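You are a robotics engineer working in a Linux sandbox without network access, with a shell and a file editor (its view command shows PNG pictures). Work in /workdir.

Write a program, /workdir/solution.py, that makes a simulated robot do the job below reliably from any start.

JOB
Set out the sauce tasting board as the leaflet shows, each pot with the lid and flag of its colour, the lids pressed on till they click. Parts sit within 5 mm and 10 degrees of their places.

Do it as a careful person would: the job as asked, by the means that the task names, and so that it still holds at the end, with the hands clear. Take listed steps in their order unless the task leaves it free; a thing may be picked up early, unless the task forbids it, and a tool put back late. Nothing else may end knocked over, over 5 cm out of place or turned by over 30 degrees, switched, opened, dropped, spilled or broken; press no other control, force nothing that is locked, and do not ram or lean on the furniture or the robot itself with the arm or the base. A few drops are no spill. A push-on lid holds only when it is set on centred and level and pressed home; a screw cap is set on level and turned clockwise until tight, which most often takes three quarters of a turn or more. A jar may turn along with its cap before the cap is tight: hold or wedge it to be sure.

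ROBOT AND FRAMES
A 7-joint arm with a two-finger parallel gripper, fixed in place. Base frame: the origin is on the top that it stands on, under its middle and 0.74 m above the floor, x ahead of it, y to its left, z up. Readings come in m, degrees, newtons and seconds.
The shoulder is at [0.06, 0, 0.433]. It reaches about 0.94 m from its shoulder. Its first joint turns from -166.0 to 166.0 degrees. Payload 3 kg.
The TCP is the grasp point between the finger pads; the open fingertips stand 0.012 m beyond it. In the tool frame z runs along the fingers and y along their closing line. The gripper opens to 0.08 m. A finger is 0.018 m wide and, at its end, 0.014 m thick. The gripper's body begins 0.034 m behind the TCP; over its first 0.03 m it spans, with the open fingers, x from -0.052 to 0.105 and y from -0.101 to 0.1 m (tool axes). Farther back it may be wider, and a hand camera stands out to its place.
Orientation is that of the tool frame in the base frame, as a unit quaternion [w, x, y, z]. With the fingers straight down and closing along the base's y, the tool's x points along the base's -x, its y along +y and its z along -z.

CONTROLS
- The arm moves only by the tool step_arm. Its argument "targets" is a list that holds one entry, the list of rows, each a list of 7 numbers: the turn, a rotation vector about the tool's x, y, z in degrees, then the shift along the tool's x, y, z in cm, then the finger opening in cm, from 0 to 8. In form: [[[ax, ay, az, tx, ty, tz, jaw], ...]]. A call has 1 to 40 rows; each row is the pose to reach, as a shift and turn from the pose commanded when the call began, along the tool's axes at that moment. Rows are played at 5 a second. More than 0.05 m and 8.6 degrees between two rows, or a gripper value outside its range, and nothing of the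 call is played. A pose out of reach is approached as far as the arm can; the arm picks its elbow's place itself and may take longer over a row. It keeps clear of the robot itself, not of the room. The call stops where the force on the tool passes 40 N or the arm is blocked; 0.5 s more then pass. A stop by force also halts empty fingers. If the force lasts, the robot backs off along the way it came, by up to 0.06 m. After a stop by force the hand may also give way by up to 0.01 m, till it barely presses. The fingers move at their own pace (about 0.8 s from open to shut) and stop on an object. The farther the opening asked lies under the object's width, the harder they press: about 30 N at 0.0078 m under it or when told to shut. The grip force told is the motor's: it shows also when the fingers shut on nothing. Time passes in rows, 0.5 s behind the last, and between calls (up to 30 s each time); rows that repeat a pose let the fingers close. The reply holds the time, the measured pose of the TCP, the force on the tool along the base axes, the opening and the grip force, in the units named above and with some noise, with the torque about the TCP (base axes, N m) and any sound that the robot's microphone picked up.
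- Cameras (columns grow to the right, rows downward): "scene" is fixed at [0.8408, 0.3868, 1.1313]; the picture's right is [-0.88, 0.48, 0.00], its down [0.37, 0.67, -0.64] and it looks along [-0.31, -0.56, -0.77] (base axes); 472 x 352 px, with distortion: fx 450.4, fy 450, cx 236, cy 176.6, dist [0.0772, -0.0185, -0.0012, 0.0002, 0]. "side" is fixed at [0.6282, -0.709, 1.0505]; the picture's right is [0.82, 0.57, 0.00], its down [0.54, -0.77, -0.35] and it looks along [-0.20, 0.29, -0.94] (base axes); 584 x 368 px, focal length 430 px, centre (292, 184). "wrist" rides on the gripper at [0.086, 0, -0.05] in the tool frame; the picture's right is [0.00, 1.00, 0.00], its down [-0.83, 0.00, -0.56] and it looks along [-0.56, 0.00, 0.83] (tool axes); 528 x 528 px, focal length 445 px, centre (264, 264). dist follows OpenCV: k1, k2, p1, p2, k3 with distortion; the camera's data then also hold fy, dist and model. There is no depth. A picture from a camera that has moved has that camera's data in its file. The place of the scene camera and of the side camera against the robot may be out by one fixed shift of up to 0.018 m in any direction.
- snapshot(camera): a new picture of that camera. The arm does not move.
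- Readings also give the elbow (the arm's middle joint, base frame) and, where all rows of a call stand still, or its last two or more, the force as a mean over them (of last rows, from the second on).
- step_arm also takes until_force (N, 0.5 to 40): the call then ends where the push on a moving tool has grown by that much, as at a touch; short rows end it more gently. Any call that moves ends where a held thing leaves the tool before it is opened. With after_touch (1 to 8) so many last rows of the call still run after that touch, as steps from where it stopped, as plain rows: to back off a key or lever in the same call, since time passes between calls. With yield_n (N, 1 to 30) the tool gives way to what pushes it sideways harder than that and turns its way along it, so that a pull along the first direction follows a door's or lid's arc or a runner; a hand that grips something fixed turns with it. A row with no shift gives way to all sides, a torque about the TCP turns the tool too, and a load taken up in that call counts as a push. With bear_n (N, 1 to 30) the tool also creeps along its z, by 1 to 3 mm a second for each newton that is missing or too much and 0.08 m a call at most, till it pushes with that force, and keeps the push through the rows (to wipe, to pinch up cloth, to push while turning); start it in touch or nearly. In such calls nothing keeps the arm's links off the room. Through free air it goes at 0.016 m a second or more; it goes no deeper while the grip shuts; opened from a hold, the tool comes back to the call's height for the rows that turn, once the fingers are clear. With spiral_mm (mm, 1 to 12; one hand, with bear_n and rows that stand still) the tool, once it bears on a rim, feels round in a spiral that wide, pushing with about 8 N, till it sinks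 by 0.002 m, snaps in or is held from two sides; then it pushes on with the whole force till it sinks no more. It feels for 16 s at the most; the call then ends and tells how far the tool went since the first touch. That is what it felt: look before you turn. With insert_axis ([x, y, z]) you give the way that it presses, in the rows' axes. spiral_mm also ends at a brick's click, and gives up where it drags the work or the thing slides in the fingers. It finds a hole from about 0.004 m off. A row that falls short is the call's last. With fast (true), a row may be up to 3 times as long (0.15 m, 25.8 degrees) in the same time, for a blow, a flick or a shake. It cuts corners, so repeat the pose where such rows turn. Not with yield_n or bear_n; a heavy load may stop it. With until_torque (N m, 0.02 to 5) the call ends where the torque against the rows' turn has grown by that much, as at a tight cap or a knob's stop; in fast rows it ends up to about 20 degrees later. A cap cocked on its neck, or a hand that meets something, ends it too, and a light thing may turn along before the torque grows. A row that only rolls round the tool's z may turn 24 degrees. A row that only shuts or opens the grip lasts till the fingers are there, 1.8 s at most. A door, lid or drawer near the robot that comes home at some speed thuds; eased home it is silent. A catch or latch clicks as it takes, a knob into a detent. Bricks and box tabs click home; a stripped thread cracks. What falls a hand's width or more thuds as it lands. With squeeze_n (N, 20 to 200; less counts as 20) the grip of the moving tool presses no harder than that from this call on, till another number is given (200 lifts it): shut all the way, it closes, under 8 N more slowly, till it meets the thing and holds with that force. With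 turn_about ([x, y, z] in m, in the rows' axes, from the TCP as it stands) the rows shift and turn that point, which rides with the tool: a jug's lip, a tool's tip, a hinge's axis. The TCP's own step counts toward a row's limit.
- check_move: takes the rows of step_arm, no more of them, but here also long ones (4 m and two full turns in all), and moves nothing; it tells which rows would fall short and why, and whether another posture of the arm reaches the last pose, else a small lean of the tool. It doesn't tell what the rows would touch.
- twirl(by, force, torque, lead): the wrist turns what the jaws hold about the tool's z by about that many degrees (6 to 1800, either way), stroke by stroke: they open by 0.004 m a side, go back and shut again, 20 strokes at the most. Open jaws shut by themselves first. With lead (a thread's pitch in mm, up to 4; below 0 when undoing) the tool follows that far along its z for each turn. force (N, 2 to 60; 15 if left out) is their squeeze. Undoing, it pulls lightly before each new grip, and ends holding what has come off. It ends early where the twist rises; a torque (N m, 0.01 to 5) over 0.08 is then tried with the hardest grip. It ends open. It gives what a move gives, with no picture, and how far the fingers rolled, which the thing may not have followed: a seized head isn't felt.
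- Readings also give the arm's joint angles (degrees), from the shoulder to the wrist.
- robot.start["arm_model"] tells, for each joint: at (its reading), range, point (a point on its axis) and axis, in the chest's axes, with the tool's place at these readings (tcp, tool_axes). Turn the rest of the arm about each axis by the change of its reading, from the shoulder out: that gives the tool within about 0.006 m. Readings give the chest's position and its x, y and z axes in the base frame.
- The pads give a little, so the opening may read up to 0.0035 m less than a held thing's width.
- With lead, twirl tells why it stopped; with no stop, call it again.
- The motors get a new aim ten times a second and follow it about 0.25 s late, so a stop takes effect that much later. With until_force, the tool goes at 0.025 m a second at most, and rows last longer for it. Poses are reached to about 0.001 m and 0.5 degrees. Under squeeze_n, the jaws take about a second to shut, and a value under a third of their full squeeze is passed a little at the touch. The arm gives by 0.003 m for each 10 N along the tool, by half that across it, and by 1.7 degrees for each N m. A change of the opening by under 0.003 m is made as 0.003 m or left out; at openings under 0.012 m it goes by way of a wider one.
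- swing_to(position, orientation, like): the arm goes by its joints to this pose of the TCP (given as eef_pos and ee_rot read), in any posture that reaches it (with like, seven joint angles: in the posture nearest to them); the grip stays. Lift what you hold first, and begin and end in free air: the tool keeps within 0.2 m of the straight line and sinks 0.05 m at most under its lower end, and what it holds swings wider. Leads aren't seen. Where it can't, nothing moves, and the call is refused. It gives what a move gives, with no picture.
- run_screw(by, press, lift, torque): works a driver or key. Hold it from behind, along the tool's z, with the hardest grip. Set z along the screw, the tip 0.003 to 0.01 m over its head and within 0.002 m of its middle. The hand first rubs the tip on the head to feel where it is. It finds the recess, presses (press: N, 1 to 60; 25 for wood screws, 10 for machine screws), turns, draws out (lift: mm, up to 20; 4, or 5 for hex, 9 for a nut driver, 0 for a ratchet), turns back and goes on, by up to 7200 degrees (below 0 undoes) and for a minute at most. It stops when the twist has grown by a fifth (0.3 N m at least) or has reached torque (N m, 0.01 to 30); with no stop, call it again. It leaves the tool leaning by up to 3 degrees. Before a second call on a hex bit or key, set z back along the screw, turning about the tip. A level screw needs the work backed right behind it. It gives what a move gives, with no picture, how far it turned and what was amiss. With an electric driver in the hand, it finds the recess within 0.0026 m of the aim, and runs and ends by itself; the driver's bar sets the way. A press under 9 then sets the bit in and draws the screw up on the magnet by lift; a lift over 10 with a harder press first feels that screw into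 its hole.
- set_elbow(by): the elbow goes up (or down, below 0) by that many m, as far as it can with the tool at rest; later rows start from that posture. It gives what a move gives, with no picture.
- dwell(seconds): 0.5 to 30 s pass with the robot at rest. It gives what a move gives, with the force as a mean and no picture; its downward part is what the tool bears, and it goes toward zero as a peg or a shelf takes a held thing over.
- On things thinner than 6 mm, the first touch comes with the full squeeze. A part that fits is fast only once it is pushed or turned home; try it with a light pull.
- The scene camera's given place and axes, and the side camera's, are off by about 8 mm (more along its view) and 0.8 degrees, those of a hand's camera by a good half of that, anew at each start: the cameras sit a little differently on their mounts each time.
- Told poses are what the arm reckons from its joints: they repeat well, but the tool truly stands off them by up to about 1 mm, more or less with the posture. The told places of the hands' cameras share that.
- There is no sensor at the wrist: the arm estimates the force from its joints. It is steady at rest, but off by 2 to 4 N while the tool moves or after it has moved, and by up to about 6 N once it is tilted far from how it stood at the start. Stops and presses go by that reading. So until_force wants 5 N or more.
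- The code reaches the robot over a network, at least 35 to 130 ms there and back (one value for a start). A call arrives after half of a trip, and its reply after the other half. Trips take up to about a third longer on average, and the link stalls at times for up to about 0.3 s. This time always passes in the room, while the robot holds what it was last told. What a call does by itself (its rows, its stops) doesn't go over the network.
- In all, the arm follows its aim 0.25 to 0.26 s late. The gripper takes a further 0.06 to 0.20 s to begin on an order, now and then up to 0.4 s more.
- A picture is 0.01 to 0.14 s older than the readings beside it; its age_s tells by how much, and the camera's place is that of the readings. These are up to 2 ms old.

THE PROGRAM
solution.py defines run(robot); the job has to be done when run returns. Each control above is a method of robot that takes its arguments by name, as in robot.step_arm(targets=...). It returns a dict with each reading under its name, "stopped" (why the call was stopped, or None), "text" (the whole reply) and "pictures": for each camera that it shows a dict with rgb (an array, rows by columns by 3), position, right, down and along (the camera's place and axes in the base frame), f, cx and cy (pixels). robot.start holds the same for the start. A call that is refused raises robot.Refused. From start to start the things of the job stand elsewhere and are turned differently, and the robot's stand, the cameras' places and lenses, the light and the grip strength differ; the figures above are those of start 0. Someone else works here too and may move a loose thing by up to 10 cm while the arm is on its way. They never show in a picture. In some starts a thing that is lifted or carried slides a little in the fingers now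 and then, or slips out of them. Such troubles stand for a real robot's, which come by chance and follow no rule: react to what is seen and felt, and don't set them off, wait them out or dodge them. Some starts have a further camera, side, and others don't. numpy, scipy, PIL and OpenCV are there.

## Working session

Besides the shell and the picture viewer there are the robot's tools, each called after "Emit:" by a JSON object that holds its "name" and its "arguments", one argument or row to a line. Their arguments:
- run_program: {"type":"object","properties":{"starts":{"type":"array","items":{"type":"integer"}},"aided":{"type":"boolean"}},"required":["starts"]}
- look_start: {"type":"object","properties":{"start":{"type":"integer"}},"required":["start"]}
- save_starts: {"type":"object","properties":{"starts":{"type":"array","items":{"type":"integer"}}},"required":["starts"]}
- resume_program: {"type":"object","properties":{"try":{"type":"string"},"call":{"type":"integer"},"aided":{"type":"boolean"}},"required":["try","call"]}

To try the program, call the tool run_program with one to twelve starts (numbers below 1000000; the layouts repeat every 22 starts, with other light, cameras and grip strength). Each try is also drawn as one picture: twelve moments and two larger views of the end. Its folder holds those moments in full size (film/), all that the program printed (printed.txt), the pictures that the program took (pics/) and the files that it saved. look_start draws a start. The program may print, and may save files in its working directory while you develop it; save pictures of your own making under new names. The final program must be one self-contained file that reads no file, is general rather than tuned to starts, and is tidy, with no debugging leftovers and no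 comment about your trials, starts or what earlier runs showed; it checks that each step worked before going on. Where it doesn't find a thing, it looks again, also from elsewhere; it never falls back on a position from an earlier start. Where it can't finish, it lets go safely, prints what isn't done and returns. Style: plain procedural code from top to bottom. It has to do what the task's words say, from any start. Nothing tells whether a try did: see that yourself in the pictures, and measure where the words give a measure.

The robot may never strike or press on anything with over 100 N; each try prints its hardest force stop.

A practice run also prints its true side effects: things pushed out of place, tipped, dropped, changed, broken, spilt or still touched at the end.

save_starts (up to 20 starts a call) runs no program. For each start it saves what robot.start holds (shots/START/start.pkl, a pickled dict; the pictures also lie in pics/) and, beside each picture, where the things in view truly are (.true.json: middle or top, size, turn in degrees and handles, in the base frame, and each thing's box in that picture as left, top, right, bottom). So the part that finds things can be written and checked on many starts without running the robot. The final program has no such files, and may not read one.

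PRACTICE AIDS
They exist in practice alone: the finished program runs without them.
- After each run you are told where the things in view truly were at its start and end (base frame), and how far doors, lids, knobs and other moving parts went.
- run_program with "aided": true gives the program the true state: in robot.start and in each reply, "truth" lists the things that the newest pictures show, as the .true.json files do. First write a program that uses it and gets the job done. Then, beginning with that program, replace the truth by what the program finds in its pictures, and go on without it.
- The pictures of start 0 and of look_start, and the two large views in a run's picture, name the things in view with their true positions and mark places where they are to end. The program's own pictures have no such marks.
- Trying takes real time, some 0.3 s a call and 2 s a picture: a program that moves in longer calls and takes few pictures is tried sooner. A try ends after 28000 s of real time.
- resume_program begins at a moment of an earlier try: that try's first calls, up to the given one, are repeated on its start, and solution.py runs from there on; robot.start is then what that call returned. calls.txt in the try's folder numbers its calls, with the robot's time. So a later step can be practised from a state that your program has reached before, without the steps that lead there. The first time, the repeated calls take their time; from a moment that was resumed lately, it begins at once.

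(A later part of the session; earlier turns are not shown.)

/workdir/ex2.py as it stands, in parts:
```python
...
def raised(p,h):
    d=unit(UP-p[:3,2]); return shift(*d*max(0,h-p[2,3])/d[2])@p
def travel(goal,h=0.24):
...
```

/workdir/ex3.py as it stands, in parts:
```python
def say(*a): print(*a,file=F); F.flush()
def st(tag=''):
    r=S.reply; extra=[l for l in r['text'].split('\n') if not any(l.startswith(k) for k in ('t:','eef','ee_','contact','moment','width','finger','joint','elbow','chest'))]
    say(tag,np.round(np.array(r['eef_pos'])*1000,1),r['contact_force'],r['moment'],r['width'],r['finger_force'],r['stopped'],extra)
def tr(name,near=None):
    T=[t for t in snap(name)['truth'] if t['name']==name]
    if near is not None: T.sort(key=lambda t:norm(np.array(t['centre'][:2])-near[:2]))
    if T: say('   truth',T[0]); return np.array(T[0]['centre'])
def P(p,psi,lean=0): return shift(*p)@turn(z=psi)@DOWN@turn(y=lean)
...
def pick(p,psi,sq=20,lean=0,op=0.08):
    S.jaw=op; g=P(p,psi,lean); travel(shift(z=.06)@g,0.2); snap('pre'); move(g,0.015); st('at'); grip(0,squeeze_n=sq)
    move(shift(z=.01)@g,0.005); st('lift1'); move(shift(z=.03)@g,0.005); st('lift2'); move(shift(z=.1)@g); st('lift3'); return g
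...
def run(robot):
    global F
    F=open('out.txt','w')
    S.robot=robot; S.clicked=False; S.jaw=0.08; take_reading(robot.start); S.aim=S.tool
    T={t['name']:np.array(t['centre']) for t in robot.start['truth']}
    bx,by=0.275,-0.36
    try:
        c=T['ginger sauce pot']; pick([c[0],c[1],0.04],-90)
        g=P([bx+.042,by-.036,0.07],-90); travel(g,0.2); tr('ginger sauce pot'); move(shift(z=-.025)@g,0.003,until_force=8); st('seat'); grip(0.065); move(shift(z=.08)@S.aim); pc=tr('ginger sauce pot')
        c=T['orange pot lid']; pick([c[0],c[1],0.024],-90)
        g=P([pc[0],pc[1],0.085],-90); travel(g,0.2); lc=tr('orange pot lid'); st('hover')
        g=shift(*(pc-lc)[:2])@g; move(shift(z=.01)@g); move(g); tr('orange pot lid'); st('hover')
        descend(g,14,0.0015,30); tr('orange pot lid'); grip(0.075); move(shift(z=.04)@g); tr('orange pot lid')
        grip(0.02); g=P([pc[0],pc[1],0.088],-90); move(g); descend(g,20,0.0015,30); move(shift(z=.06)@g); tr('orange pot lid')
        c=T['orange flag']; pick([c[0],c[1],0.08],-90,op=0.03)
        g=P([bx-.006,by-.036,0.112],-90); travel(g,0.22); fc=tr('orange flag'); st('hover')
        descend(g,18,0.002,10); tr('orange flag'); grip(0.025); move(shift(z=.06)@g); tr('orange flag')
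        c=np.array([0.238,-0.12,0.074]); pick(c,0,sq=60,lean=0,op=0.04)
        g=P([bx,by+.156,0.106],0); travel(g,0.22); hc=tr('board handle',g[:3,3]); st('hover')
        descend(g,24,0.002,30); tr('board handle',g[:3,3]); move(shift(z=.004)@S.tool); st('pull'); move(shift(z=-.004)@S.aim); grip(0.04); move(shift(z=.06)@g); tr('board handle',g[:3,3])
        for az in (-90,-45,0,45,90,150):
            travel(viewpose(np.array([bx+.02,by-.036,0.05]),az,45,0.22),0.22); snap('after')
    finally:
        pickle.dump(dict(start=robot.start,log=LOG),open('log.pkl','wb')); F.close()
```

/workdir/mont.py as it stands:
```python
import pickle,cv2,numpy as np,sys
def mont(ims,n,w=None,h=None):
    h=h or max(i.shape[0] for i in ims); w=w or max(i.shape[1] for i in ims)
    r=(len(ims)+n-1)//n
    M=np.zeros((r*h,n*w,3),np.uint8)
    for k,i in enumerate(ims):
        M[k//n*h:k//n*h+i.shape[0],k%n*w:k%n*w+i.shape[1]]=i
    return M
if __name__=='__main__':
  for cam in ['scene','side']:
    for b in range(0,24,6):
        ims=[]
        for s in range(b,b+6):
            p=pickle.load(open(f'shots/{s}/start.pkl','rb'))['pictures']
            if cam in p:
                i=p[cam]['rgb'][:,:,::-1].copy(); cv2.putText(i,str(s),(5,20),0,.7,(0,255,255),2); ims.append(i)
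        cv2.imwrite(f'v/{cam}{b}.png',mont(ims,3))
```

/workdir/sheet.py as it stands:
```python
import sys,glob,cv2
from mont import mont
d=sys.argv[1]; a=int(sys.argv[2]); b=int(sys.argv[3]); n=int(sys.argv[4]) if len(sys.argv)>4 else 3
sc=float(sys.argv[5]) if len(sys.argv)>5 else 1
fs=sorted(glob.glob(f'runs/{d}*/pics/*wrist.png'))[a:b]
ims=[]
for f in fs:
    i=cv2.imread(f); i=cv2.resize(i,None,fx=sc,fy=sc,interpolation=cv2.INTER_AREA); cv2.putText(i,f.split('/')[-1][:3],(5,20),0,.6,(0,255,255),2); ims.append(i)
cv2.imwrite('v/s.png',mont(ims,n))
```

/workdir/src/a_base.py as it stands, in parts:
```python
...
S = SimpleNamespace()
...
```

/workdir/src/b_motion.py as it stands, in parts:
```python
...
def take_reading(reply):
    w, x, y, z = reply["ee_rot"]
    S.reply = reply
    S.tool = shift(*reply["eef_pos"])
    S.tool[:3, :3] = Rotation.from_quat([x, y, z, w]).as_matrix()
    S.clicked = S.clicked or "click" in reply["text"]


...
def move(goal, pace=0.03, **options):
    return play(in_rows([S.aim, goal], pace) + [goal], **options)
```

```bash
cd /workdir && cut -c1-220 runs/008_start2/out.txt | awk 'NR<16 || NR>62'
```

```text
[-64.  61.  -7.  74.   9.  46.  16.] [[-69.  60.  -0.  74.   0.  45.  21.]] [ 0.5  0.  -0.1] 3.9
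at [ 319.2 -686.6   39.7] [-0.7, -1.0, -0.3] [0.19, -0.07, 0.17] 0.08 0.0 None []
grip [ 319.2 -687.1   40.1] [0.2, -0.3, -1.0] [0.05, 0.0, 0.1] 0.0 32.5 None ['mean force: [0.11, -0.51, -0.85]']
lift1 [ 319.  -686.9   50.6] [0.8, 0.6, -2.5] [-0.06, -0.06, 0.01] 0.0 32.1 None []
lift2 [ 319.  -687.2   70.3] [0.4, -0.7, -0.8] [0.13, 0.02, -0.12] 0.0 32.7 None []
lift3 [ 318.9 -686.9  139.6] [0.9, 1.4, -1.2] [-0.14, 0.13, -0.08] 0.0 32.3 None []
[-52.  35.  -3. 137.  12.   8.  24.] [[-57.  35.   0. 137.   0.   8.  33.]] [ 0.8 -0.2  0.4] 20.2
   truth {'name': 'ginger sauce pot', 'centre': [0.351, -0.642, 0.031], 'size': [0.051, 0.051, 0.042], 'yaw': 33.0, 'tilt': 0, 'foot_top_z': [0.01, 0.052]}
seat [ 317.6 -396.5   45. ] [-0.4, -0.2, -0.1] [-0.03, -0.05, 0.12] 0.0 32.7 None []
grip [ 317.3 -396.7   44.7] [-1.4, 2.7, -2.3] [-0.55, -0.51, 0.12] 0.0177 0.1 None ['mean force: [-1.69, -0.2, -0.74]']
   truth {'name': 'ginger sauce pot', 'centre': [0.351, -0.642, 0.031], 'size': [0.051, 0.051, 0.042], 'yaw': 33.0, 'tilt': 0, 'foot_top_z': [0.01, 0.052]}
[-22.  28.   0. 143.  -2.  10.  70.] [[-22.  30.   0. 143.  -0.   6.  68.]] [ 4.3  3.7 16.5] 39.3
at [ 476.9 -159.9  100.1] [0.8, 4.0, -1.1] [-0.23, -0.2, -0.16] 0.0174 0.0 stopped in row 2: the force on the tool passed its limit at 46 N (the readings are from after the stop); the commanded pose is now the measured o
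grip [ 475.9 -160.8  100. ] [0.5, 0.8, -0.2] [-0.01, 0.06, 0.02] 0.0 32.5 None ['mean force: [0.54, 1.35, -0.13]', 'stops so far: 1, the hardest at 46 N']
lift1 [ 480.2 -161.2   93. ] [0.4, 2.0, 3.4] [-0.14, -0.03, 0.08] 0.0 32.6 stopped in row 7: the force on the tool passed its limit at 41 N (the readings are from after the stop); the commanded pose is now the measured o
at [ 440.  -462.5   79.1] [-0.2, -0.6, 0.7] [0.14, 0.06, 0.05] 0.0301 0.1 None ['stops so far: 3, the hardest at 46 N']
grip [ 440.1 -462.4   79.1] [0.2, -0.3, -0.6] [0.07, 0.04, -0.06] 0.0037 21.9 None ['mean force: [0.14, -0.36, -0.46]', 'stops so far: 3, the hardest at 46 N']
lift1 [ 439.8 -462.3   89.2] [-0.8, -0.1, -1.2] [0.03, -0.19, -0.13] 0.0037 21.3 None ['stops so far: 3, the hardest at 46 N']
lift2 [ 440.1 -462.   109.5] [-0.5, 0.2, -0.8] [0.0, -0.05, -0.13] 0.0037 22.0 None ['stops so far: 3, the hardest at 46 N']
lift3 [ 440.6 -461.2  179.5] [-0.9, 0.0, -1.1] [0.05, -0.13, -0.2] 0.0037 22.1 None ['stops so far: 3, the hardest at 46 N']
[-62.  26.  -0. 144.   1.  10.  27.] [[-62.  26.   0. 144.   0.  10.  28.]] [-0.4 -0.6  0.4] 119.6
   truth {'name': 'orange flag', 'centre': [0.268, -0.396, 0.083], 'size': [0.036, 0.004, 0.08], 'yaw': 90.0, 'tilt': 0, 'foot_top_z': [0.043, 0.123]}
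hover [ 268.6 -396.6  112.4] [0.7, 0.8, -0.5] [-0.08, 0.12, -0.07] 0.0037 22.1 None ['stops so far: 3, the hardest at 46 N']
  d [ 268.4 -396.5  110.3] [0.5, 0.7, 0.2] [0.0, 0.01, 0.05] 0.0037 21.6 None ['stops so far: 3, the hardest at 46 N']
  d [ 268.8 -396.6  107.9] [-0.5, -0.6, 0.6] [0.19, -0.01, 0.03] 0.0037 21.8 None ['stops so far: 3, the hardest at 46 N']
  d [ 268.8 -396.6  106.3] [-0.4, -0.9, 0.6] [0.12, -0.12, 0.08] 0.0037 21.6 None ['stops so far: 3, the hardest at 46 N']
  d [ 268.7 -396.6  103.8] [0.2, -0.1, 0.9] [0.08, -0.03, 0.11] 0.0037 21.6 None ['stops so far: 3, the hardest at 46 N']
  d [ 268.9 -396.7  102.4] [0.0, -0.1, 0.5] [0.05, -0.11, 0.04] 0.0037 21.8 None ['stops so far: 3, the hardest at 46 N']
  d [ 268.7 -396.4  100.1] [-0.2, -0.1, 0.3] [0.04, -0.18, 0.08] 0.0037 21.8 None ['stops so far: 3, the hardest at 46 N']
  d [ 268.7 -396.4   98.1] [-0.3, -0.3, 0.2] [0.1, -0.07, 0.1] 0.0037 21.4 None ['stops so far: 3, the hardest at 46 N']
  d [ 268.5 -396.7   96.3] [-0.5, 0.0, 0.1] [0.15, -0.14, 0.07] 0.0037 22.0 None ['stops so far: 3, the hardest at 46 N']
  d [ 268.7 -396.3   94.2] [-0.6, 0.1, -0.2] [0.09, -0.18, 0.13] 0.0037 21.3 None ['stops so far: 3, the hardest at 46 N']
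  d [ 268.6 -396.4   92.5] [-0.9, -0.3, -0.1] [0.07, -0.17, 0.09] 0.0037 22.2 None ['stops so far: 3, the hardest at 46 N']
  d [ 268.5 -396.4   90.5] [-0.6, -0.3, -0.4] [0.15, -0.24, 0.16] 0.0037 21.9 None ['stops so far: 3, the hardest at 46 N']
  d [ 268.3 -396.3   88.1] [-0.9, -0.1, -0.4] [0.1, -0.1, 0.09] 0.0037 21.6 None ['stops so far: 3, the hardest at 46 N']
  d [ 268.7 -396.5   86.6] [-1.4, 0.2, -0.5] [0.0, -0.11, 0.06] 0.0037 22.0 None ['stops so far: 3, the hardest at 46 N']
  d [ 268.4 -396.2   84.2] [-0.5, 0.3, -0.8] [-0.04, 0.07, 0.1] 0.0037 22.6 None ['stops so far: 3, the hardest at 46 N']
  d [ 268.5 -396.4   82. ] [-0.6, 0.3, -0.5] [-0.02, -0.07, 0.12] 0.0037 21.7 None ['stops so far: 3, the hardest at 46 N']
  d [ 268.7 -396.2   80.6] [-0.5, 0.2, -0.3] [0.06, -0.04, 0.11] 0.0037 21.4 None ['stops so far: 3, the hardest at 46 N']
  d [ 268.6 -396.7   79. ] [-0.4, 0.9, 2.8] [0.03, 0.05, 0.06] 0.0037 22.0 None ['stops so far: 3, the hardest at 46 N']
  d [ 268.9 -397.    78.9] [-0.9, 2.2, 8.1] [0.12, 0.08, 0.05] 0.0037 21.6 None ['stops so far: 3, the hardest at 46 N']
   truth {'name': 'orange flag', 'centre': [0.269, -0.396, 0.05], 'size': [0.036, 0.004, 0.08], 'yaw': 90.0, 'tilt': 0, 'foot_top_z': [0.01, 0.09]}
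grip [ 268.9 -396.9   79. ] [-0.1, 0.6, -0.8] [0.02, -0.08, -0.03] 0.0248 0.1 None ['mean force: [-0.08, 0.64, -0.8]', 'stops so far: 3, the hardest at 46 N']
   truth {'name': 'orange flag', 'centre': [0.308, -0.395, 0.012], 'size': [0.036, 0.004, 0.08], 'yaw': 91.0, 'tilt': 90, 'foot_top_z': [0.01, 0.014]}
swing would fall short: row 11, 12, 13 (row 11: joint 4 at its end (1 is at the shoulder); short by 0.022 m and 7.0 degrees; another posture of the arm reaches the last pose)
[  91.  -35. -113.  173.   76.  -33. -100.] [[-34.   8.  -0. 184.  -0. -12. -34.]] [ 0.  -0.4 -0.7] 154.2
at [ 238.7 -120.8   73.3] [0.0, -0.9, 1.0] [0.05, -0.03, 0.04] 0.0397 0.0 None ['stops so far: 3, the hardest at 46 N']
grip [ 238.8 -120.8   73.4] [0.1, -1.1, 1.0] [0.1, -0.1, 0.06] 0.0127 42.1 None ['mean force: [-0.02, -0.83, 1.43]', 'stops so far: 3, the hardest at 46 N']
lift1 [ 239.1 -120.3   83.5] [-0.7, -0.8, -2.1] [0.09, -0.05, -0.06] 0.0127 42.0 None ['stops so far: 3, the hardest at 46 N']
lift2 [ 237.8 -120.5  103.7] [-0.6, 0.6, -2.6] [-0.02, -0.22, -0.08] 0.0127 42.2 None ['stops so far: 3, the hardest at 46 N']
lift3 [ 238. -120.  173.] [-1.4, 0.9, -1.8] [-0.17, -0.06, -0.05] 0.0127 41.9 None ['stops so far: 3, the hardest at 46 N']
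refused it found no way there; nothing moved
swing every row is in reach
[ 106.  -32. -137.  154.   94.  -21. -130.] [[-44.  19.  -0. 169.  -0.  -8. -43.]] [0.6 0.1 0.3] 168.7
   truth {'name': 'board handle', 'centre': [0.275, -0.204, 0.078], 'size': [0.014, 0.104, 0.071], 'yaw': 90.0, 'tilt': 1, 'foot_top_z': [0.043, 0.114]}
hover [ 275.6 -203.9  106.3] [-0.8, -0.4, -1.3] [0.12, -0.05, 0.08] 0.0127 42.0 None ['stops so far: 3, the hardest at 46 N']
  d [ 275.5 -204.1  104.3] [-0.6, -0.9, -0.9] [0.06, -0.14, -0.04] 0.0127 41.6 None ['stops so far: 3, the hardest at 46 N']
  d [ 275.1 -203.9  102.3] [-0.4, -0.7, -1.4] [0.12, -0.1, 0.03] 0.0127 41.8 None ['stops so far: 3, the hardest at 46 N']
  d [ 275.3 -204.1  100.6] [-0.5, -1.5, -0.5] [0.15, -0.13, 0.05] 0.0127 41.9 None ['stops so far: 3, the hardest at 46 N']
  d [ 275.2 -204.3   98.3] [-0.7, -0.9, -0.1] [0.14, -0.01, -0.01] 0.0127 42.5 None ['stops so far: 3, the hardest at 46 N']
  d [ 275.5 -204.3   96.5] [0.2, -0.5, -0.7] [0.03, -0.01, -0.02] 0.0127 42.1 None ['stops so far: 3, the hardest at 46 N']
  d [ 274.7 -204.3   94.5] [0.2, -0.8, -1.4] [0.03, -0.05, -0.01] 0.0127 42.0 None ['stops so far: 3, the hardest at 46 N']
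  d [ 275.1 -204.3   92.7] [0.3, 0.4, -1.3] [-0.1, -0.07, -0.01] 0.0127 41.7 None ['stops so far: 3, the hardest at 46 N']
  d [ 274.9 -204.2   90.2] [1.3, 0.6, -1.0] [-0.07, 0.09, 0.16] 0.0127 42.3 None ['stops so far: 3, the hardest at 46 N']
  d [ 275.1 -204.2   88.3] [1.0, 0.4, -1.3] [0.09, 0.02, 0.1] 0.0127 42.5 None ['stops so far: 3, the hardest at 46 N']
  d [ 275.3 -204.2   86.5] [1.1, 0.6, -0.9] [0.05, -0.01, 0.15] 0.0127 42.4 None ['stops so far: 3, the hardest at 46 N']
  d [ 275.4 -204.2   84.7] [1.3, 1.0, -1.0] [0.0, 0.12, 0.11] 0.0127 41.9 None ['stops so far: 3, the hardest at 46 N']
  d [ 275.3 -204.2   82.4] [0.4, 1.0, -1.1] [-0.09, 0.01, 0.08] 0.0127 41.7 None ['stops so far: 3, the hardest at 46 N']
  d [ 275.4 -204.2   80.7] [-0.4, 1.5, -0.5] [-0.17, 0.04, 0.04] 0.0127 41.6 None ['stops so far: 3, the hardest at 46 N']
  d [ 275.7 -204.2   78.2] [0.0, 0.5, -0.4] [0.14, -0.11, 0.01] 0.0127 41.8 None ['stops so far: 3, the hardest at 46 N']
  d [ 275.6 -203.9   76.2] [-0.7, 0.4, -0.8] [-0.02, -0.07, 0.09] 0.0127 42.3 None ['stops so far: 3, the hardest at 46 N']
  d [ 275.8 -204.    74.4] [-1.3, 1.0, -0.2] [-0.02, -0.2, 0.06] 0.0127 42.0 None ['stops so far: 3, the hardest at 46 N']
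  d [ 275.  -203.6   73.5] [-0.6, 1.2, 4.5] [0.07, -0.06, -0.07] 0.0127 42.0 None ['stops so far: 3, the hardest at 46 N']
  d [ 275.  -203.5   73.4] [0.1, 0.7, 10.5] [0.03, -0.07, -0.08] 0.0127 41.9 None ['stops so far: 3, the hardest at 46 N']
  d [ 275.  -203.5   73.4] [0.1, 0.8, 17.1] [0.05, -0.05, -0.09] 0.0127 41.8 None ['stops so far: 3, the hardest at 46 N']
  d [ 275.  -204.1   73.3] [-0.1, 0.4, 23.3] [-0.06, -0.02, -0.14] 0.0127 42.3 None ['stops so far: 3, the hardest at 46 N']
  d [ 275.4 -204.6   72.4] [-1.9, -0.2, 27.4] [-0.08, -0.16, -0.12] 0.0127 42.0 None ['stops so far: 3, the hardest at 46 N']
  d [ 275.2 -204.9   71.4] [-1.8, -0.6, 30.1] [-0.05, -0.11, -0.06] 0.0127 41.9 None ['stops so far: 3, the hardest at 46 N']
   truth {'name': 'board handle', 'centre': [0.274, -0.204, 0.045], 'size': [0.014, 0.104, 0.071], 'yaw': 90.0, 'tilt': 2, 'foot_top_z': [0.01, 0.081]}
pull [ 275.9 -204.6   75.4] [0.3, -0.5, -1.7] [0.06, 0.04, -0.1] 0.0127 42.3 None ['stops so far: 3, the hardest at 46 N']
grip [ 275.8 -204.4   71.7] [0.2, -1.3, -0.1] [0.11, -0.01, 0.03] 0.0397 0.1 None ['mean force: [0.12, -1.19, -0.08]', 'stops so far: 3, the hardest at 46 N']
   truth {'name': 'board handle', 'centre': [0.275, -0.202, 0.046], 'size': [0.014, 0.104, 0.071], 'yaw': 90.0, 'tilt': 0, 'foot_top_z': [0.01, 0.081]}
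swing every row is in reach
[-40.  12. -16. 154. -33.   9.  83.] [[-40.  12. -16. 154. -34.   9.  83.]] [-0.4  0.4 -0.5] 211.4
[-55.  11.  -0. 161.  15.  -2. -11.] [[-58.  11.  -1. 161.  -0.  -3.   1.]] [ 0.3 -0.3 -0.2] 214.4
[ -54.   14.  -10.  149.   42.   17. -104.] [[-72.  13.   8. 150.  34.  14. -98.]] [ 0.7 -0.3  0.4] 217.7
[ -57.   19.  -10.  137.   27.   30. -136.] [[ -68.   19.    1.  137.   20.   29. -131.]] [-0.7 -0.1 -0.1] 220.7
[ -57.   24.   -7.  127.   12.   40. -163.] [[ -64.   24.    0.  127.    7.   39. -160.]] [0.1 0.2 0.3] 223.5
[ -55.   25.   -2.  125.   -2.   40. -190.] [[ -62.   25.    4.  125.   -6.   41. -187.]] [ 0.1  0.3 -0.3] 226.4
```

View /workdir/runs/008_start2/film.png

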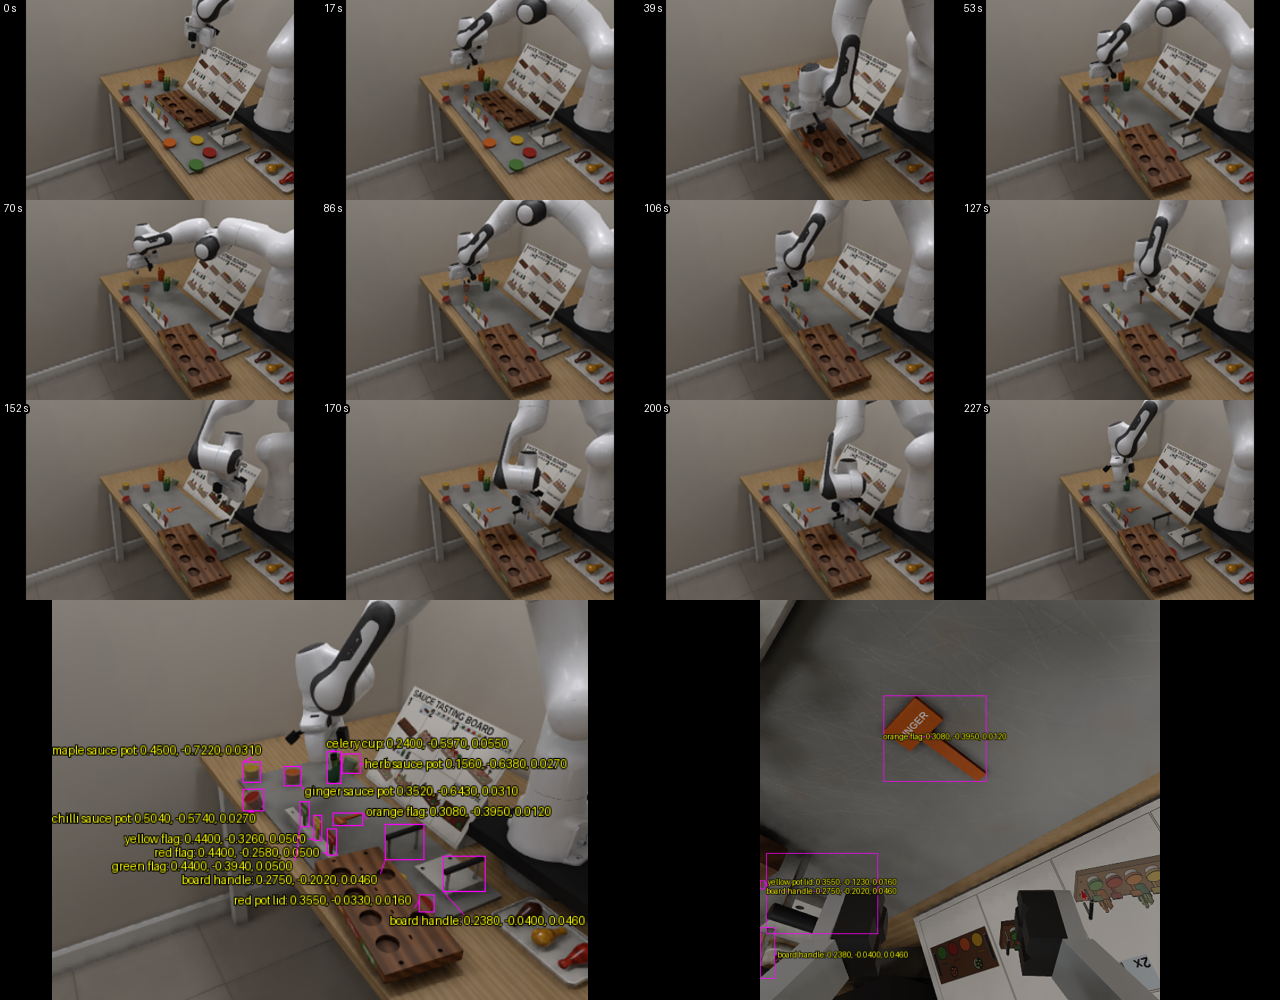

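```bash
cd /workdir
python3 - <<'EOF'
s=open('ex3.py').read()
s=s.replace("c=T['ginger sauce pot']; pick","c=T['ginger sauce pot']; travel(P([c[0],c[1],.1],-90),0.2); c=tr('ginger sauce pot'); pick")
s=s.replace("pick(c,0,sq=60,lean=0,op=0.04)","pick(c,0,sq=60,lean=20,op=0.04)").replace("g=P([bx,by+.156,0.106],0)","g=P([bx,by+.156,0.106],0,20)")
s=s.replace("'chest'))]","'chest','stops so','mean'))]")
open('ex3.py','w').write(s)
EOF
cat src/a_base.py src/b_motion.py src/c_see.py ex2.py ex3.py > solution.py
```

```text
(no output)
```

Emit:
{"name": "run_program", "arguments": {
  "starts": [2],
  "aided": true
}}

```text
start 2: the program ran to its end; ended at 203 s after 155 calls; force stops 0; side effects: none; picture: runs/009_start2/film.png
truly, at the start (base frame, m): maple sauce pot middle [0.45, -0.722, 0.031], turned -170.0 degrees; yellow flag middle [0.44, -0.326, 0.05], turned 90.0 degrees; ginger sauce pot middle [0.319, -0.687, 0.031], turned 35.0 degrees; orange flag middle [0.44, -0.462, 0.05], turned 90.0 degrees; chilli sauce pot middle [0.504, -0.574, 0.027], turned -112.0 degrees; red flag middle [0.44, -0.258, 0.05], turned 90.0 degrees; herb sauce pot middle [0.156, -0.638, 0.027], turned -173.0 degrees; green flag middle [0.44, -0.394, 0.05], turned 90.0 degrees; celery cup middle [0.24, -0.597, 0.055], turned 90.0 degrees; carrot cup middle [0.208, -0.722, 0.055], turned -131.0 degrees; board handle middle [0.238, -0.12, 0.046], turned 90.0 degrees; board handle middle [0.238, -0.04, 0.046], turned 90.0 degrees; yellow pot lid middle [0.355, -0.123, 0.016], turned 90.0 degrees; orange pot lid middle [0.471, -0.165, 0.016], turned 145.0 degrees; red pot lid middle [0.355, -0.033, 0.016], turned 90.0 degrees; green pot lid middle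 [0.445, -0.001, 0.016], turned 147.0 degrees
truly, at the end (base frame, m): maple sauce pot middle [0.45, -0.722, 0.031], turned -170.0 degrees; yellow flag middle [0.44, -0.326, 0.05], turned 90.0 degrees; ginger sauce pot middle [0.317, -0.397, 0.043], turned 34.0 degrees; orange flag middle [0.271, -0.397, 0.062], turned 90.0 degrees; chilli sauce pot middle [0.504, -0.574, 0.027], turned -112.0 degrees; red flag middle [0.44, -0.258, 0.05], turned 90.0 degrees; herb sauce pot middle [0.156, -0.638, 0.027], turned -173.0 degrees; green flag middle [0.44, -0.394, 0.05], turned 90.0 degrees; celery cup middle [0.24, -0.597, 0.055], turned 90.0 degrees; carrot cup middle [0.208, -0.722, 0.055], turned -131.0 degrees; board handle middle [0.273, -0.096, 0.03], turned 78.0 degrees; board handle middle [0.238, -0.036, 0.046], turned 90.0 degrees; yellow pot lid middle [0.355, -0.123, 0.016], turned 90.0 degrees; orange pot lid middle [0.317, -0.397, 0.062], turned 144.0 degrees; red pot lid middle [0.355, -0.033, 0.016], turned 90.0 degrees; green pot lid middle [0.445, -0.001, 0.016], turned 147.0 degrees
```

```bash
cd /workdir && cut -c1-200 runs/009_start2/out.txt | sed -e "s/'size.*'yaw/yaw/" -e 's/None \[\]//'
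```

```text
[-64.  61.  -7.  74.   9.  46.  16.] [[-69.  60.  -0.  74.   0.  45.  21.]] [ 0.2 -0.1 -0.1] 3.9
   truth {'name': 'ginger sauce pot', 'centre': [0.319, -0.687, 0.031], yaw': 35.0, 'tilt': 0, 'foot_top_z': [0.01, 0.052]}
[-64.  60.  -8.  75.  10.  45.  16.] [[-69.  60.  -0.  74.   0.  45.  21.]] [-0.4  0.4  0.6] 6.1
at [ 318.9 -687.1   40.3] [0.5, 0.2, 0.3] [0.09, -0.03, 0.03] 0.08 0.1 
grip [ 319.  -687.1   40.3] [0.5, 0.3, 0.4] [0.09, -0.01, 0.02] 0.0505 16.2 
lift1 [ 318.8 -686.8   50.2] [0.9, -0.1, -2.5] [-0.01, 0.11, 0.06] 0.0505 16.7 
lift2 [ 319.  -687.1   70.6] [-0.2, -0.4, -1.7] [-0.04, 0.03, -0.14] 0.0505 16.9 
lift3 [ 318.7 -686.7  140.2] [1.7, 1.3, -2.9] [-0.07, 0.14, -0.13] 0.0505 17.4 
[-52.  35.  -3. 137.   9.   8.  26.] [[-57.  35.   0. 137.   0.   8.  33.]] [ 0.   0.5 -0.4] 20.5
   truth {'name': 'ginger sauce pot', 'centre': [0.317, -0.396, 0.061], yaw': 36.0, 'tilt': 0, 'foot_top_z': [0.039, 0.082]}
seat [ 317.2 -396.6   52.2] [0.9, -0.8, 0.8] [0.02, 0.03, 0.14] 0.0505 16.4 stopped in row 8: the force on the tool changed by as much as was asked; the commanded pose now lies on the row's line, as f
grip [ 317.2 -396.6   52.1] [0.7, -0.8, 0.4] [0.02, 0.07, 0.14] 0.0654 0.0 
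   truth {'name': 'ginger sauce pot', 'centre': [0.317, -0.397, 0.043], yaw': 36.0, 'tilt': 0, 'foot_top_z': [0.022, 0.064]}
[-22.  30.   0. 144.  -2.   6.  69.] [[-22.  30.   0. 143.  -0.   6.  68.]] [-0.7  0.6  0.3] 30.1
at [ 470.7 -164.5   24.2] [-0.8, -0.5, -0.3] [0.08, -0.08, 0.04] 0.08 0.1 
grip [ 470.7 -164.5   24.2] [-0.9, -0.6, 0.0] [0.09, -0.08, 0.03] 0.057 20.2 
lift1 [ 471.1 -164.6   33.6] [-0.4, 0.0, -2.9] [0.03, -0.04, -0.12] 0.057 20.0 
lift2 [ 470.9 -164.6   54. ] [-0.7, -1.0, -2.4] [0.22, 0.04, -0.12] 0.057 20.0 
lift3 [ 470.4 -164.7  124.2] [-0.2, 0.5, -0.6] [0.14, -0.12, -0.06] 0.057 19.8 
[-52.  32.  -3. 138.  12.  10.  24.] [[-57.  32.   0. 138.   0.  10.  33.]] [-0.4 -0.3 -1. ] 43.6
   truth {'name': 'orange pot lid', 'centre': [0.317, -0.397, 0.076], yaw': 144.0, 'tilt': 0, 'foot_top_z': [0.07, 0.081]}
hover [ 316.6 -397.3   84. ] [-1.7, -1.1, 0.3] [0.09, -0.17, 0.22] 0.057 20.0 
   truth {'name': 'orange pot lid', 'centre': [0.317, -0.397, 0.075], yaw': 144.0, 'tilt': 0, 'foot_top_z': [0.07, 0.081]}
hover [ 316.7 -396.9   83.6] [-0.6, 0.2, -0.5] [0.07, -0.02, 0.17] 0.057 20.4 
  d [ 317.  -396.9   82.9] [-0.3, 0.9, -0.4] [-0.05, -0.06, 0.06] 0.057 20.2 
  d [ 317.  -396.9   81.1] [0.2, 0.7, -0.6] [-0.02, 0.02, 0.12] 0.057 19.8 
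  d [ 317.  -397.    78.9] [-0.3, 0.8, -0.7] [-0.14, -0.06, 0.1] 0.057 20.0 
  d [ 316.9 -396.8   78.1] [-0.3, 0.5, -0.5] [0.0, -0.09, 0.08] 0.057 19.9 
  d [ 317.2 -397.2   77.2] [-0.5, 0.6, 0.7] [0.09, 0.06, 0.12] 0.057 20.3 
  d [ 317.1 -397.1   76.2] [-1.0, 0.6, 2.9] [0.15, -0.09, 0.17] 0.057 19.5 
  d [ 317.2 -397.3   74.9] [-0.8, -0.2, 2.9] [0.24, -0.08, 0.06] 0.057 19.9 
  d [ 317.2 -397.6   73.8] [-1.0, -0.3, 3.4] [0.24, -0.07, 0.08] 0.057 20.4 
  d [ 317.4 -397.8   73. ] [-0.8, -0.4, 4.4] [0.11, 0.0, 0.08] 0.057 20.1 
  d [ 317.4 -397.4   71.7] [0.2, -0.3, 5.7] [0.14, -0.12, 0.12] 0.057 19.9 
  d [ 317.4 -397.5   71.5] [-0.3, 0.7, 8.5] [0.16, -0.1, 0.11] 0.057 20.0 
  d [ 317.4 -397.3   71.2] [-1.1, 2.0, 11.8] [0.18, -0.09, 0.11] 0.057 20.4 
  d [ 317.7 -397.5   71. ] [-2.0, 3.3, 16.9] [0.23, -0.08, 0.12] 0.057 20.5 
  d [ 317.4 -397.    70.3] [-2.1, 4.5, 18.4] [0.19, -0.06, 0.08] 0.057 19.5 None ['heard: snap']
   truth {'name': 'orange pot lid', 'centre': [0.317, -0.397, 0.062], yaw': 144.0, 'tilt': 1, 'foot_top_z': [0.056, 0.068]}
grip [ 317.4 -396.8   70.5] [-0.6, -1.5, -1.1] [0.23, -0.03, 0.0] 0.075 0.0 
   truth {'name': 'orange pot lid', 'centre': [0.317, -0.397, 0.062], yaw': 144.0, 'tilt': 0, 'foot_top_z': [0.056, 0.068]}
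grip [ 316.6 -397.1  123.6] [-0.7, 0.0, -0.8] [0.01, -0.22, -0.08] 0.0198 0.0 
  d [ 317.1 -396.6   85.6] [-0.5, -0.5, 0.6] [0.08, -0.16, 0.1] 0.0198 0.0 
  d [ 317.2 -396.9   84.1] [0.0, 0.1, 0.1] [0.05, -0.04, 0.13] 0.0198 0.1 
  d [ 317.5 -396.8   82.4] [-0.1, 0.1, 0.0] [0.07, 0.04, 0.06] 0.0198 0.0 
  d [ 317.5 -397.    81.1] [-0.3, 0.3, -0.1] [-0.02, -0.07, 0.01] 0.0198 0.1 
  d [ 317.5 -396.9   80.1] [-0.4, -0.4, 0.8] [0.08, -0.09, 0.05] 0.0198 0.1 
  d [ 317.6 -397.    80. ] [-1.3, 1.0, 5.7] [0.11, -0.07, 0.06] 0.0201 0.3 
  d [ 317.6 -397.1   80. ] [-1.9, 2.0, 8.5] [0.13, -0.06, 0.04] 0.0201 0.3 
  d [ 317.6 -397.2   79.9] [-3.0, 3.7, 13.8] [0.16, -0.01, 0.05] 0.0201 0.3 
  d [ 317.6 -397.3   79.8] [-3.7, 4.5, 16.5] [0.2, -0.01, 0.02] 0.0201 0.2 
  d [ 317.6 -397.4   79.7] [-4.7, 6.2, 21.9] [0.21, 0.0, 0.02] 0.0201 0.1 
  d [ 317.7 -397.4   79.7] [-5.2, 7.2, 24.6] [0.24, 0.02, 0.02] 0.0201 0.0 
  d [ 317.6 -397.5   79.4] [-6.1, 8.8, 29.8] [0.24, 0.03, 0.01] 0.0201 0.6 
  d [ 317.5 -397.5   79.4] [-4.8, 8.3, 31.7] [0.24, 0.05, 0.02] 0.0201 0.4 
   truth {'name': 'orange pot lid', 'centre': [0.317, -0.397, 0.062], yaw': 144.0, 'tilt': 0, 'foot_top_z': [0.056, 0.068]}
[-44.  36.  -6. 115.   8.  29.  34.] [[-51.  36.   0. 115.   0.  29.  39.]] [-0.6  0.1  0.3] 93.3
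at [ 439.9 -461.5   80.5] [-0.4, -0.7, 0.7] [0.1, -0.19, 0.13] 0.0298 0.0 
grip [ 440.  -461.5   80.5] [-0.4, -0.7, 0.7] [0.09, -0.16, 0.11] 0.0037 21.6 
lift1 [ 439.8 -461.4   90. ] [0.3, -0.7, -1.6] [0.08, -0.03, -0.11] 0.0037 21.4 
lift2 [ 439.4 -461.6  110.4] [0.7, -0.4, -1.6] [0.09, 0.03, -0.12] 0.0037 21.8 
lift3 [ 439.9 -461.5  180.2] [-0.7, -1.0, -0.2] [0.06, -0.25, -0.16] 0.0037 21.9 
[-54.  26.  -6. 144.  13.  10.  18.] [[-62.  26.   0. 144.   0.  10.  28.]] [-0.4  0.1 -0.1] 106.5
   truth {'name': 'orange flag', 'centre': [0.268, -0.396, 0.082], yaw': 90.0, 'tilt': 0, 'foot_top_z': [0.042, 0.122]}
hover [ 268.6 -395.9  111.9] [-0.1, 0.4, -0.1] [-0.1, -0.06, -0.05] 0.0037 21.0 
  d [ 268.7 -396.1  110.1] [-0.1, -0.5, 0.3] [0.04, -0.03, 0.11] 0.0037 21.4 
  d [ 268.8 -396.1  107.8] [-0.5, 0.1, -0.1] [-0.04, -0.16, 0.11] 0.0037 21.8 
  d [ 268.9 -396.2  106.5] [-0.8, 0.3, 0.1] [0.01, -0.1, -0.01] 0.0037 21.6 
  d [ 268.9 -396.1  103.9] [-0.1, 0.1, 0.2] [-0.02, -0.17, 0.13] 0.0037 21.8 
  d [ 268.7 -396.3  102. ] [0.2, 1.2, 0.6] [0.1, -0.14, 0.2] 0.0037 21.8 
  d [ 268.9 -396.1   99.9] [-0.9, 0.5, -0.3] [0.08, -0.19, 0.14] 0.0037 21.9 
  d [ 269.  -396.1   98.4] [-0.7, 0.5, -0.4] [0.06, -0.08, 0.1] 0.0037 22.2 
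  d [ 269.  -396.2   95.8] [-0.2, 0.5, -0.2] [0.0, -0.11, 0.06] 0.0037 22.0 
  d [ 268.9 -396.2   94.5] [-0.5, 0.4, -0.3] [0.09, -0.13, 0.02] 0.0037 21.4 
  d [ 268.6 -396.3   92.3] [-0.6, 0.7, -0.2] [0.12, -0.15, 0.06] 0.0037 21.8 
  d [ 268.7 -396.4   92.2] [-1.2, 1.9, 5.2] [0.19, -0.11, 0.05] 0.0037 21.8 
  d [ 269.1 -396.6   92.2] [-1.7, 3.4, 10.5] [0.28, -0.07, 0.05] 0.0037 21.8 
   truth {'name': 'orange flag', 'centre': [0.269, -0.397, 0.062], yaw': 90.0, 'tilt': 0, 'foot_top_z': [0.022, 0.102]}
grip [ 269.  -396.4   92.2] [-1.1, 0.0, -1.0] [-0.04, -0.16, -0.03] 0.0248 0.0 
   truth {'name': 'orange flag', 'centre': [0.271, -0.397, 0.062], yaw': 90.0, 'tilt': 3, 'foot_top_z': [0.022, 0.102]}
[ 77.  56. -69. 168.  78.  55. -73.] [[-30.   5.  -5. 173. -32.  21.  -3.]] [ 0.4 -0.1 -0.4] 131.8
at [ 238.5 -120.9   73.5] [-1.1, -0.2, 0.7] [0.18, -0.05, 0.12] 0.0397 0.0 
grip [ 238.5 -120.9   73.6] [-1.0, -0.3, 1.0] [0.2, -0.02, 0.14] 0.0127 42.0 
lift1 [ 239.  -120.4   83.1] [-1.0, -0.1, -2.0] [0.03, -0.08, -0.04] 0.0127 42.3 
lift2 [ 238.3 -120.5  103.4] [-1.0, -1.7, -2.1] [0.34, -0.07, -0.19] 0.0127 42.2 
lift3 [ 238.8 -120.2  173.1] [-0.9, -0.3, -1.7] [0.08, -0.07, -0.08] 0.0127 41.7 
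swing every row is in reach
[-36.  18.  -7. 159. -33.  21. -10.] [[-35.  18.  -7. 159. -32.  21. -10.]] [-0.5 -0.5 -0.6] 148.8
   truth {'name': 'board handle', 'centre': [0.273, -0.096, 0.03], yaw': 78.0, 'tilt': 87, 'foot_top_z': [0.021, 0.038]}
hover [ 274.5 -204.5  105.4] [-0.6, -1.2, 0.6] [0.17, -0.15, 0.03] 0.0 32.7 
  d [ 274.7 -204.7  104. ] [-0.7, -0.7, 0.7] [0.13, -0.13, 0.0] 0.0 32.8 
  d [ 274.7 -204.5  101.9] [-0.8, -0.6, 0.6] [0.22, -0.07, 0.09] 0.0 32.4 
  d [ 274.8 -204.4  100.4] [-1.0, -0.8, 0.7] [0.2, -0.14, 0.07] 0.0 32.7 
  d [ 274.5 -204.3   97.9] [-0.7, 0.5, 0.9] [0.1, -0.06, 0.1] 0.0 32.5 
  d [ 274.8 -204.5   95.4] [0.6, 0.3, 0.2] [0.0, -0.01, 0.19] 0.0 32.8 
  d [ 274.9 -204.6   93.8] [0.3, 0.2, 0.2] [0.09, 0.03, -0.02] 0.0 32.3 
  d [ 274.5 -204.8   91.4] [-0.2, 0.5, 0.4] [0.01, -0.06, 0.02] 0.0 33.0 
  d [ 274.6 -204.7   89.7] [-0.4, 0.0, -0.2] [0.08, -0.14, 0.04] 0.0 32.6 
  d [ 274.6 -204.7   87.8] [-0.9, 0.2, 0.0] [-0.05, -0.13, 0.07] 0.0 32.6 
  d [ 275.1 -204.4   85.4] [-1.4, -0.1, -0.6] [0.07, -0.19, 0.07] 0.0 32.5 
  d [ 275.  -204.3   83.9] [-0.7, 0.5, -0.4] [0.02, -0.18, 0.15] 0.0 32.4 
  d [ 275.2 -204.3   81.7] [-0.7, 1.0, 0.7] [-0.02, -0.24, 0.08] 0.0 32.2 
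  d [ 274.8 -204.3   79.7] [-0.5, 0.7, 0.5] [-0.04, -0.2, 0.07] 0.0 33.1 
  d [ 274.8 -204.4   77.9] [-0.6, 0.7, 0.7] [-0.15, -0.17, 0.14] 0.0 32.1 
  d [ 274.9 -204.3   75.4] [-0.4, 0.5, 1.0] [-0.11, -0.07, 0.06] 0.0 32.3 
  d [ 275.1 -204.5   74. ] [-0.1, 0.2, 1.6] [0.0, -0.02, 0.13] 0.0 32.4 
  d [ 274.9 -204.5   71.9] [-0.5, -0.7, 1.2] [0.13, -0.03, 0.19] 0.0 33.0 
  d [ 275.  -204.2   69.7] [-0.7, -0.5, 0.5] [0.02, -0.11, -0.02] 0.0 32.6 
  d [ 274.8 -204.5   67. ] [-0.5, -0.6, -0.2] [0.09, -0.07, 0.03] 0.0 32.5 
  d [ 275.1 -204.5   65.5] [-0.5, 0.1, -0.1] [-0.01, -0.07, 0.21] 0.0 32.2 
  d [ 274.8 -204.5   63.5] [-0.6, -0.5, 0.6] [0.08, -0.07, 0.03] 0.0 32.8 
  d [ 274.8 -204.4   61.3] [-0.2, -1.5, 0.9] [0.2, 0.02, 0.02] 0.0 33.0 
  d [ 275.  -204.4   59.7] [-0.8, -1.0, 0.7] [0.1, -0.17, 0.0] 0.0 32.9 
  d [ 274.9 -204.4   57.8] [-0.2, -1.2, 0.4] [0.11, -0.12, 0.01] 0.0 32.4 
   truth {'name': 'board handle', 'centre': [0.273, -0.096, 0.03], yaw': 78.0, 'tilt': 87, 'foot_top_z': [0.021, 0.038]}
pull [ 274.7 -204.7   61.1] [-0.2, -1.0, -1.6] [0.11, 0.01, -0.13] 0.0 32.9 
grip [ 274.6 -204.5   57.2] [-1.1, -1.7, -1.1] [0.29, -0.12, 0.02] 0.04 0.0 
   truth {'name': 'board handle', 'centre': [0.273, -0.096, 0.03], yaw': 78.0, 'tilt': 87, 'foot_top_z': [0.021, 0.038]}
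[-47.  12. -10. 153. -39.  10.  87.] [[-40.  12. -16. 154. -34.   9.  83.]] [ 0.1  0.6 -0.3] 188.4
[-58.  10.  -1. 162.   3.  -3.  -1.] [[-58.  11.  -1. 161.  -0.  -3.   1.]] [0.1 0.2 0.2] 191.3
[ -64.   13.    1.  150.   39.   15. -101.] [[-72.  13.   8. 150.  34.  14. -98.]] [ 0.1 -0.2 -0.5] 194.6
[ -66.   19.   -2.  137.   21.   30. -132.] [[ -68.   19.    1.  137.   20.   29. -131.]] [-0.3  0.1 -0.1] 197.4
[ -65.   24.    1.  127.    7.   39. -160.] [[ -64.   24.    0.  127.    7.   39. -160.]] [ 0.3 -0.1  0.5] 200.3
[ -63.   25.    5.  125.   -7.   41. -187.] [[ -62.   25.    4.  125.   -6.   41. -187.]] [ 0.2 -0.3 -0.4] 203.1
```

```bash
cd /workdir && ls runs/009_start2/ runs/009_start2/film; sed -n 88,108p runs/009_start2/calls.txt; python3 sheet.py 009_start2 12 24 4 0.75
```

```text
runs/009_start2/:
calls.txt
film
film.png
log.pkl
out.txt
pics
printed.txt
solution.py

runs/009_start2/film:
00_0s.png
01_17s.png
02_30s.png
03_46s.png
04_66s.png
05_79s.png
06_99s.png
07_112s.png
08_134s.png
09_157s.png
10_175s.png
11_203s.png
88 118.4 s step_arm
89 119.6 s step_arm
90 120.8 s step_arm
91 120.9 s snapshot
92 124.0 s step_arm
93 125.6 s step_arm
94 125.6 s snapshot
95 125.8 s check_move
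96 131.8 s step_arm
97 131.9 s snapshot
98 133.9 s step_arm
99 136.3 s step_arm
100 137.6 s step_arm
101 139.6 s step_arm
102 141.2 s step_arm
103 141.3 s check_move
104 142.5 s step_arm
105 146.9 s swing_to
106 148.8 s step_arm
107 148.8 s snapshot
108 150.0 s step_arm
```

View /workdir/v/s.png

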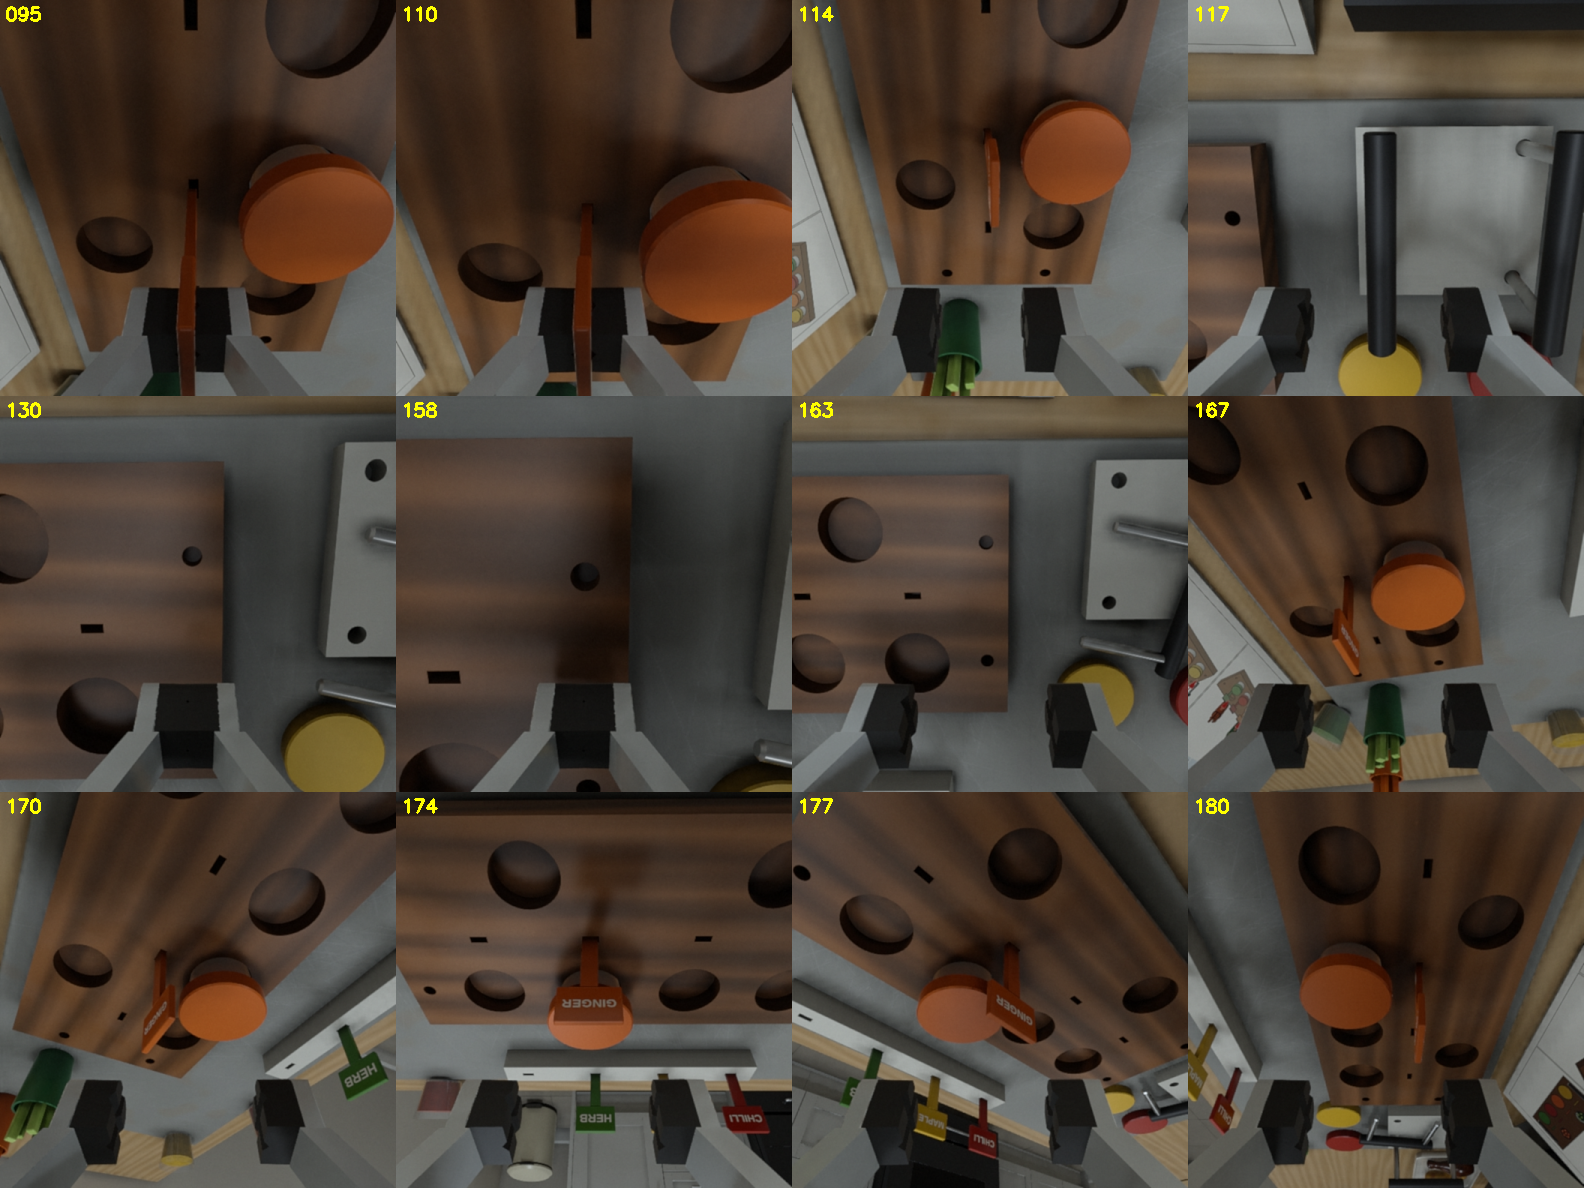

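```bash
cd /workdir
cat > ex4.py <<'EOF'
def run(robot):
    global F
    F=open('out.txt','w')
    S.robot=robot; S.clicked=False; S.jaw=0.0; take_reading(robot.start); S.aim=S.tool
    st('start'); say(list(robot.start))
    move(raised(S.aim,0.22)); st('raised'); say(S.reply['text'])
    take_reading(robot.dwell(seconds=2)); st('dwell')
    say([t for t in robot.snapshot(camera='scene')['truth'] if 'handle' in t['name']])
EOF
cat src/a_base.py src/b_motion.py src/c_see.py ex2.py ex3.py ex4.py > solution.py
```

```text
(no output)
```

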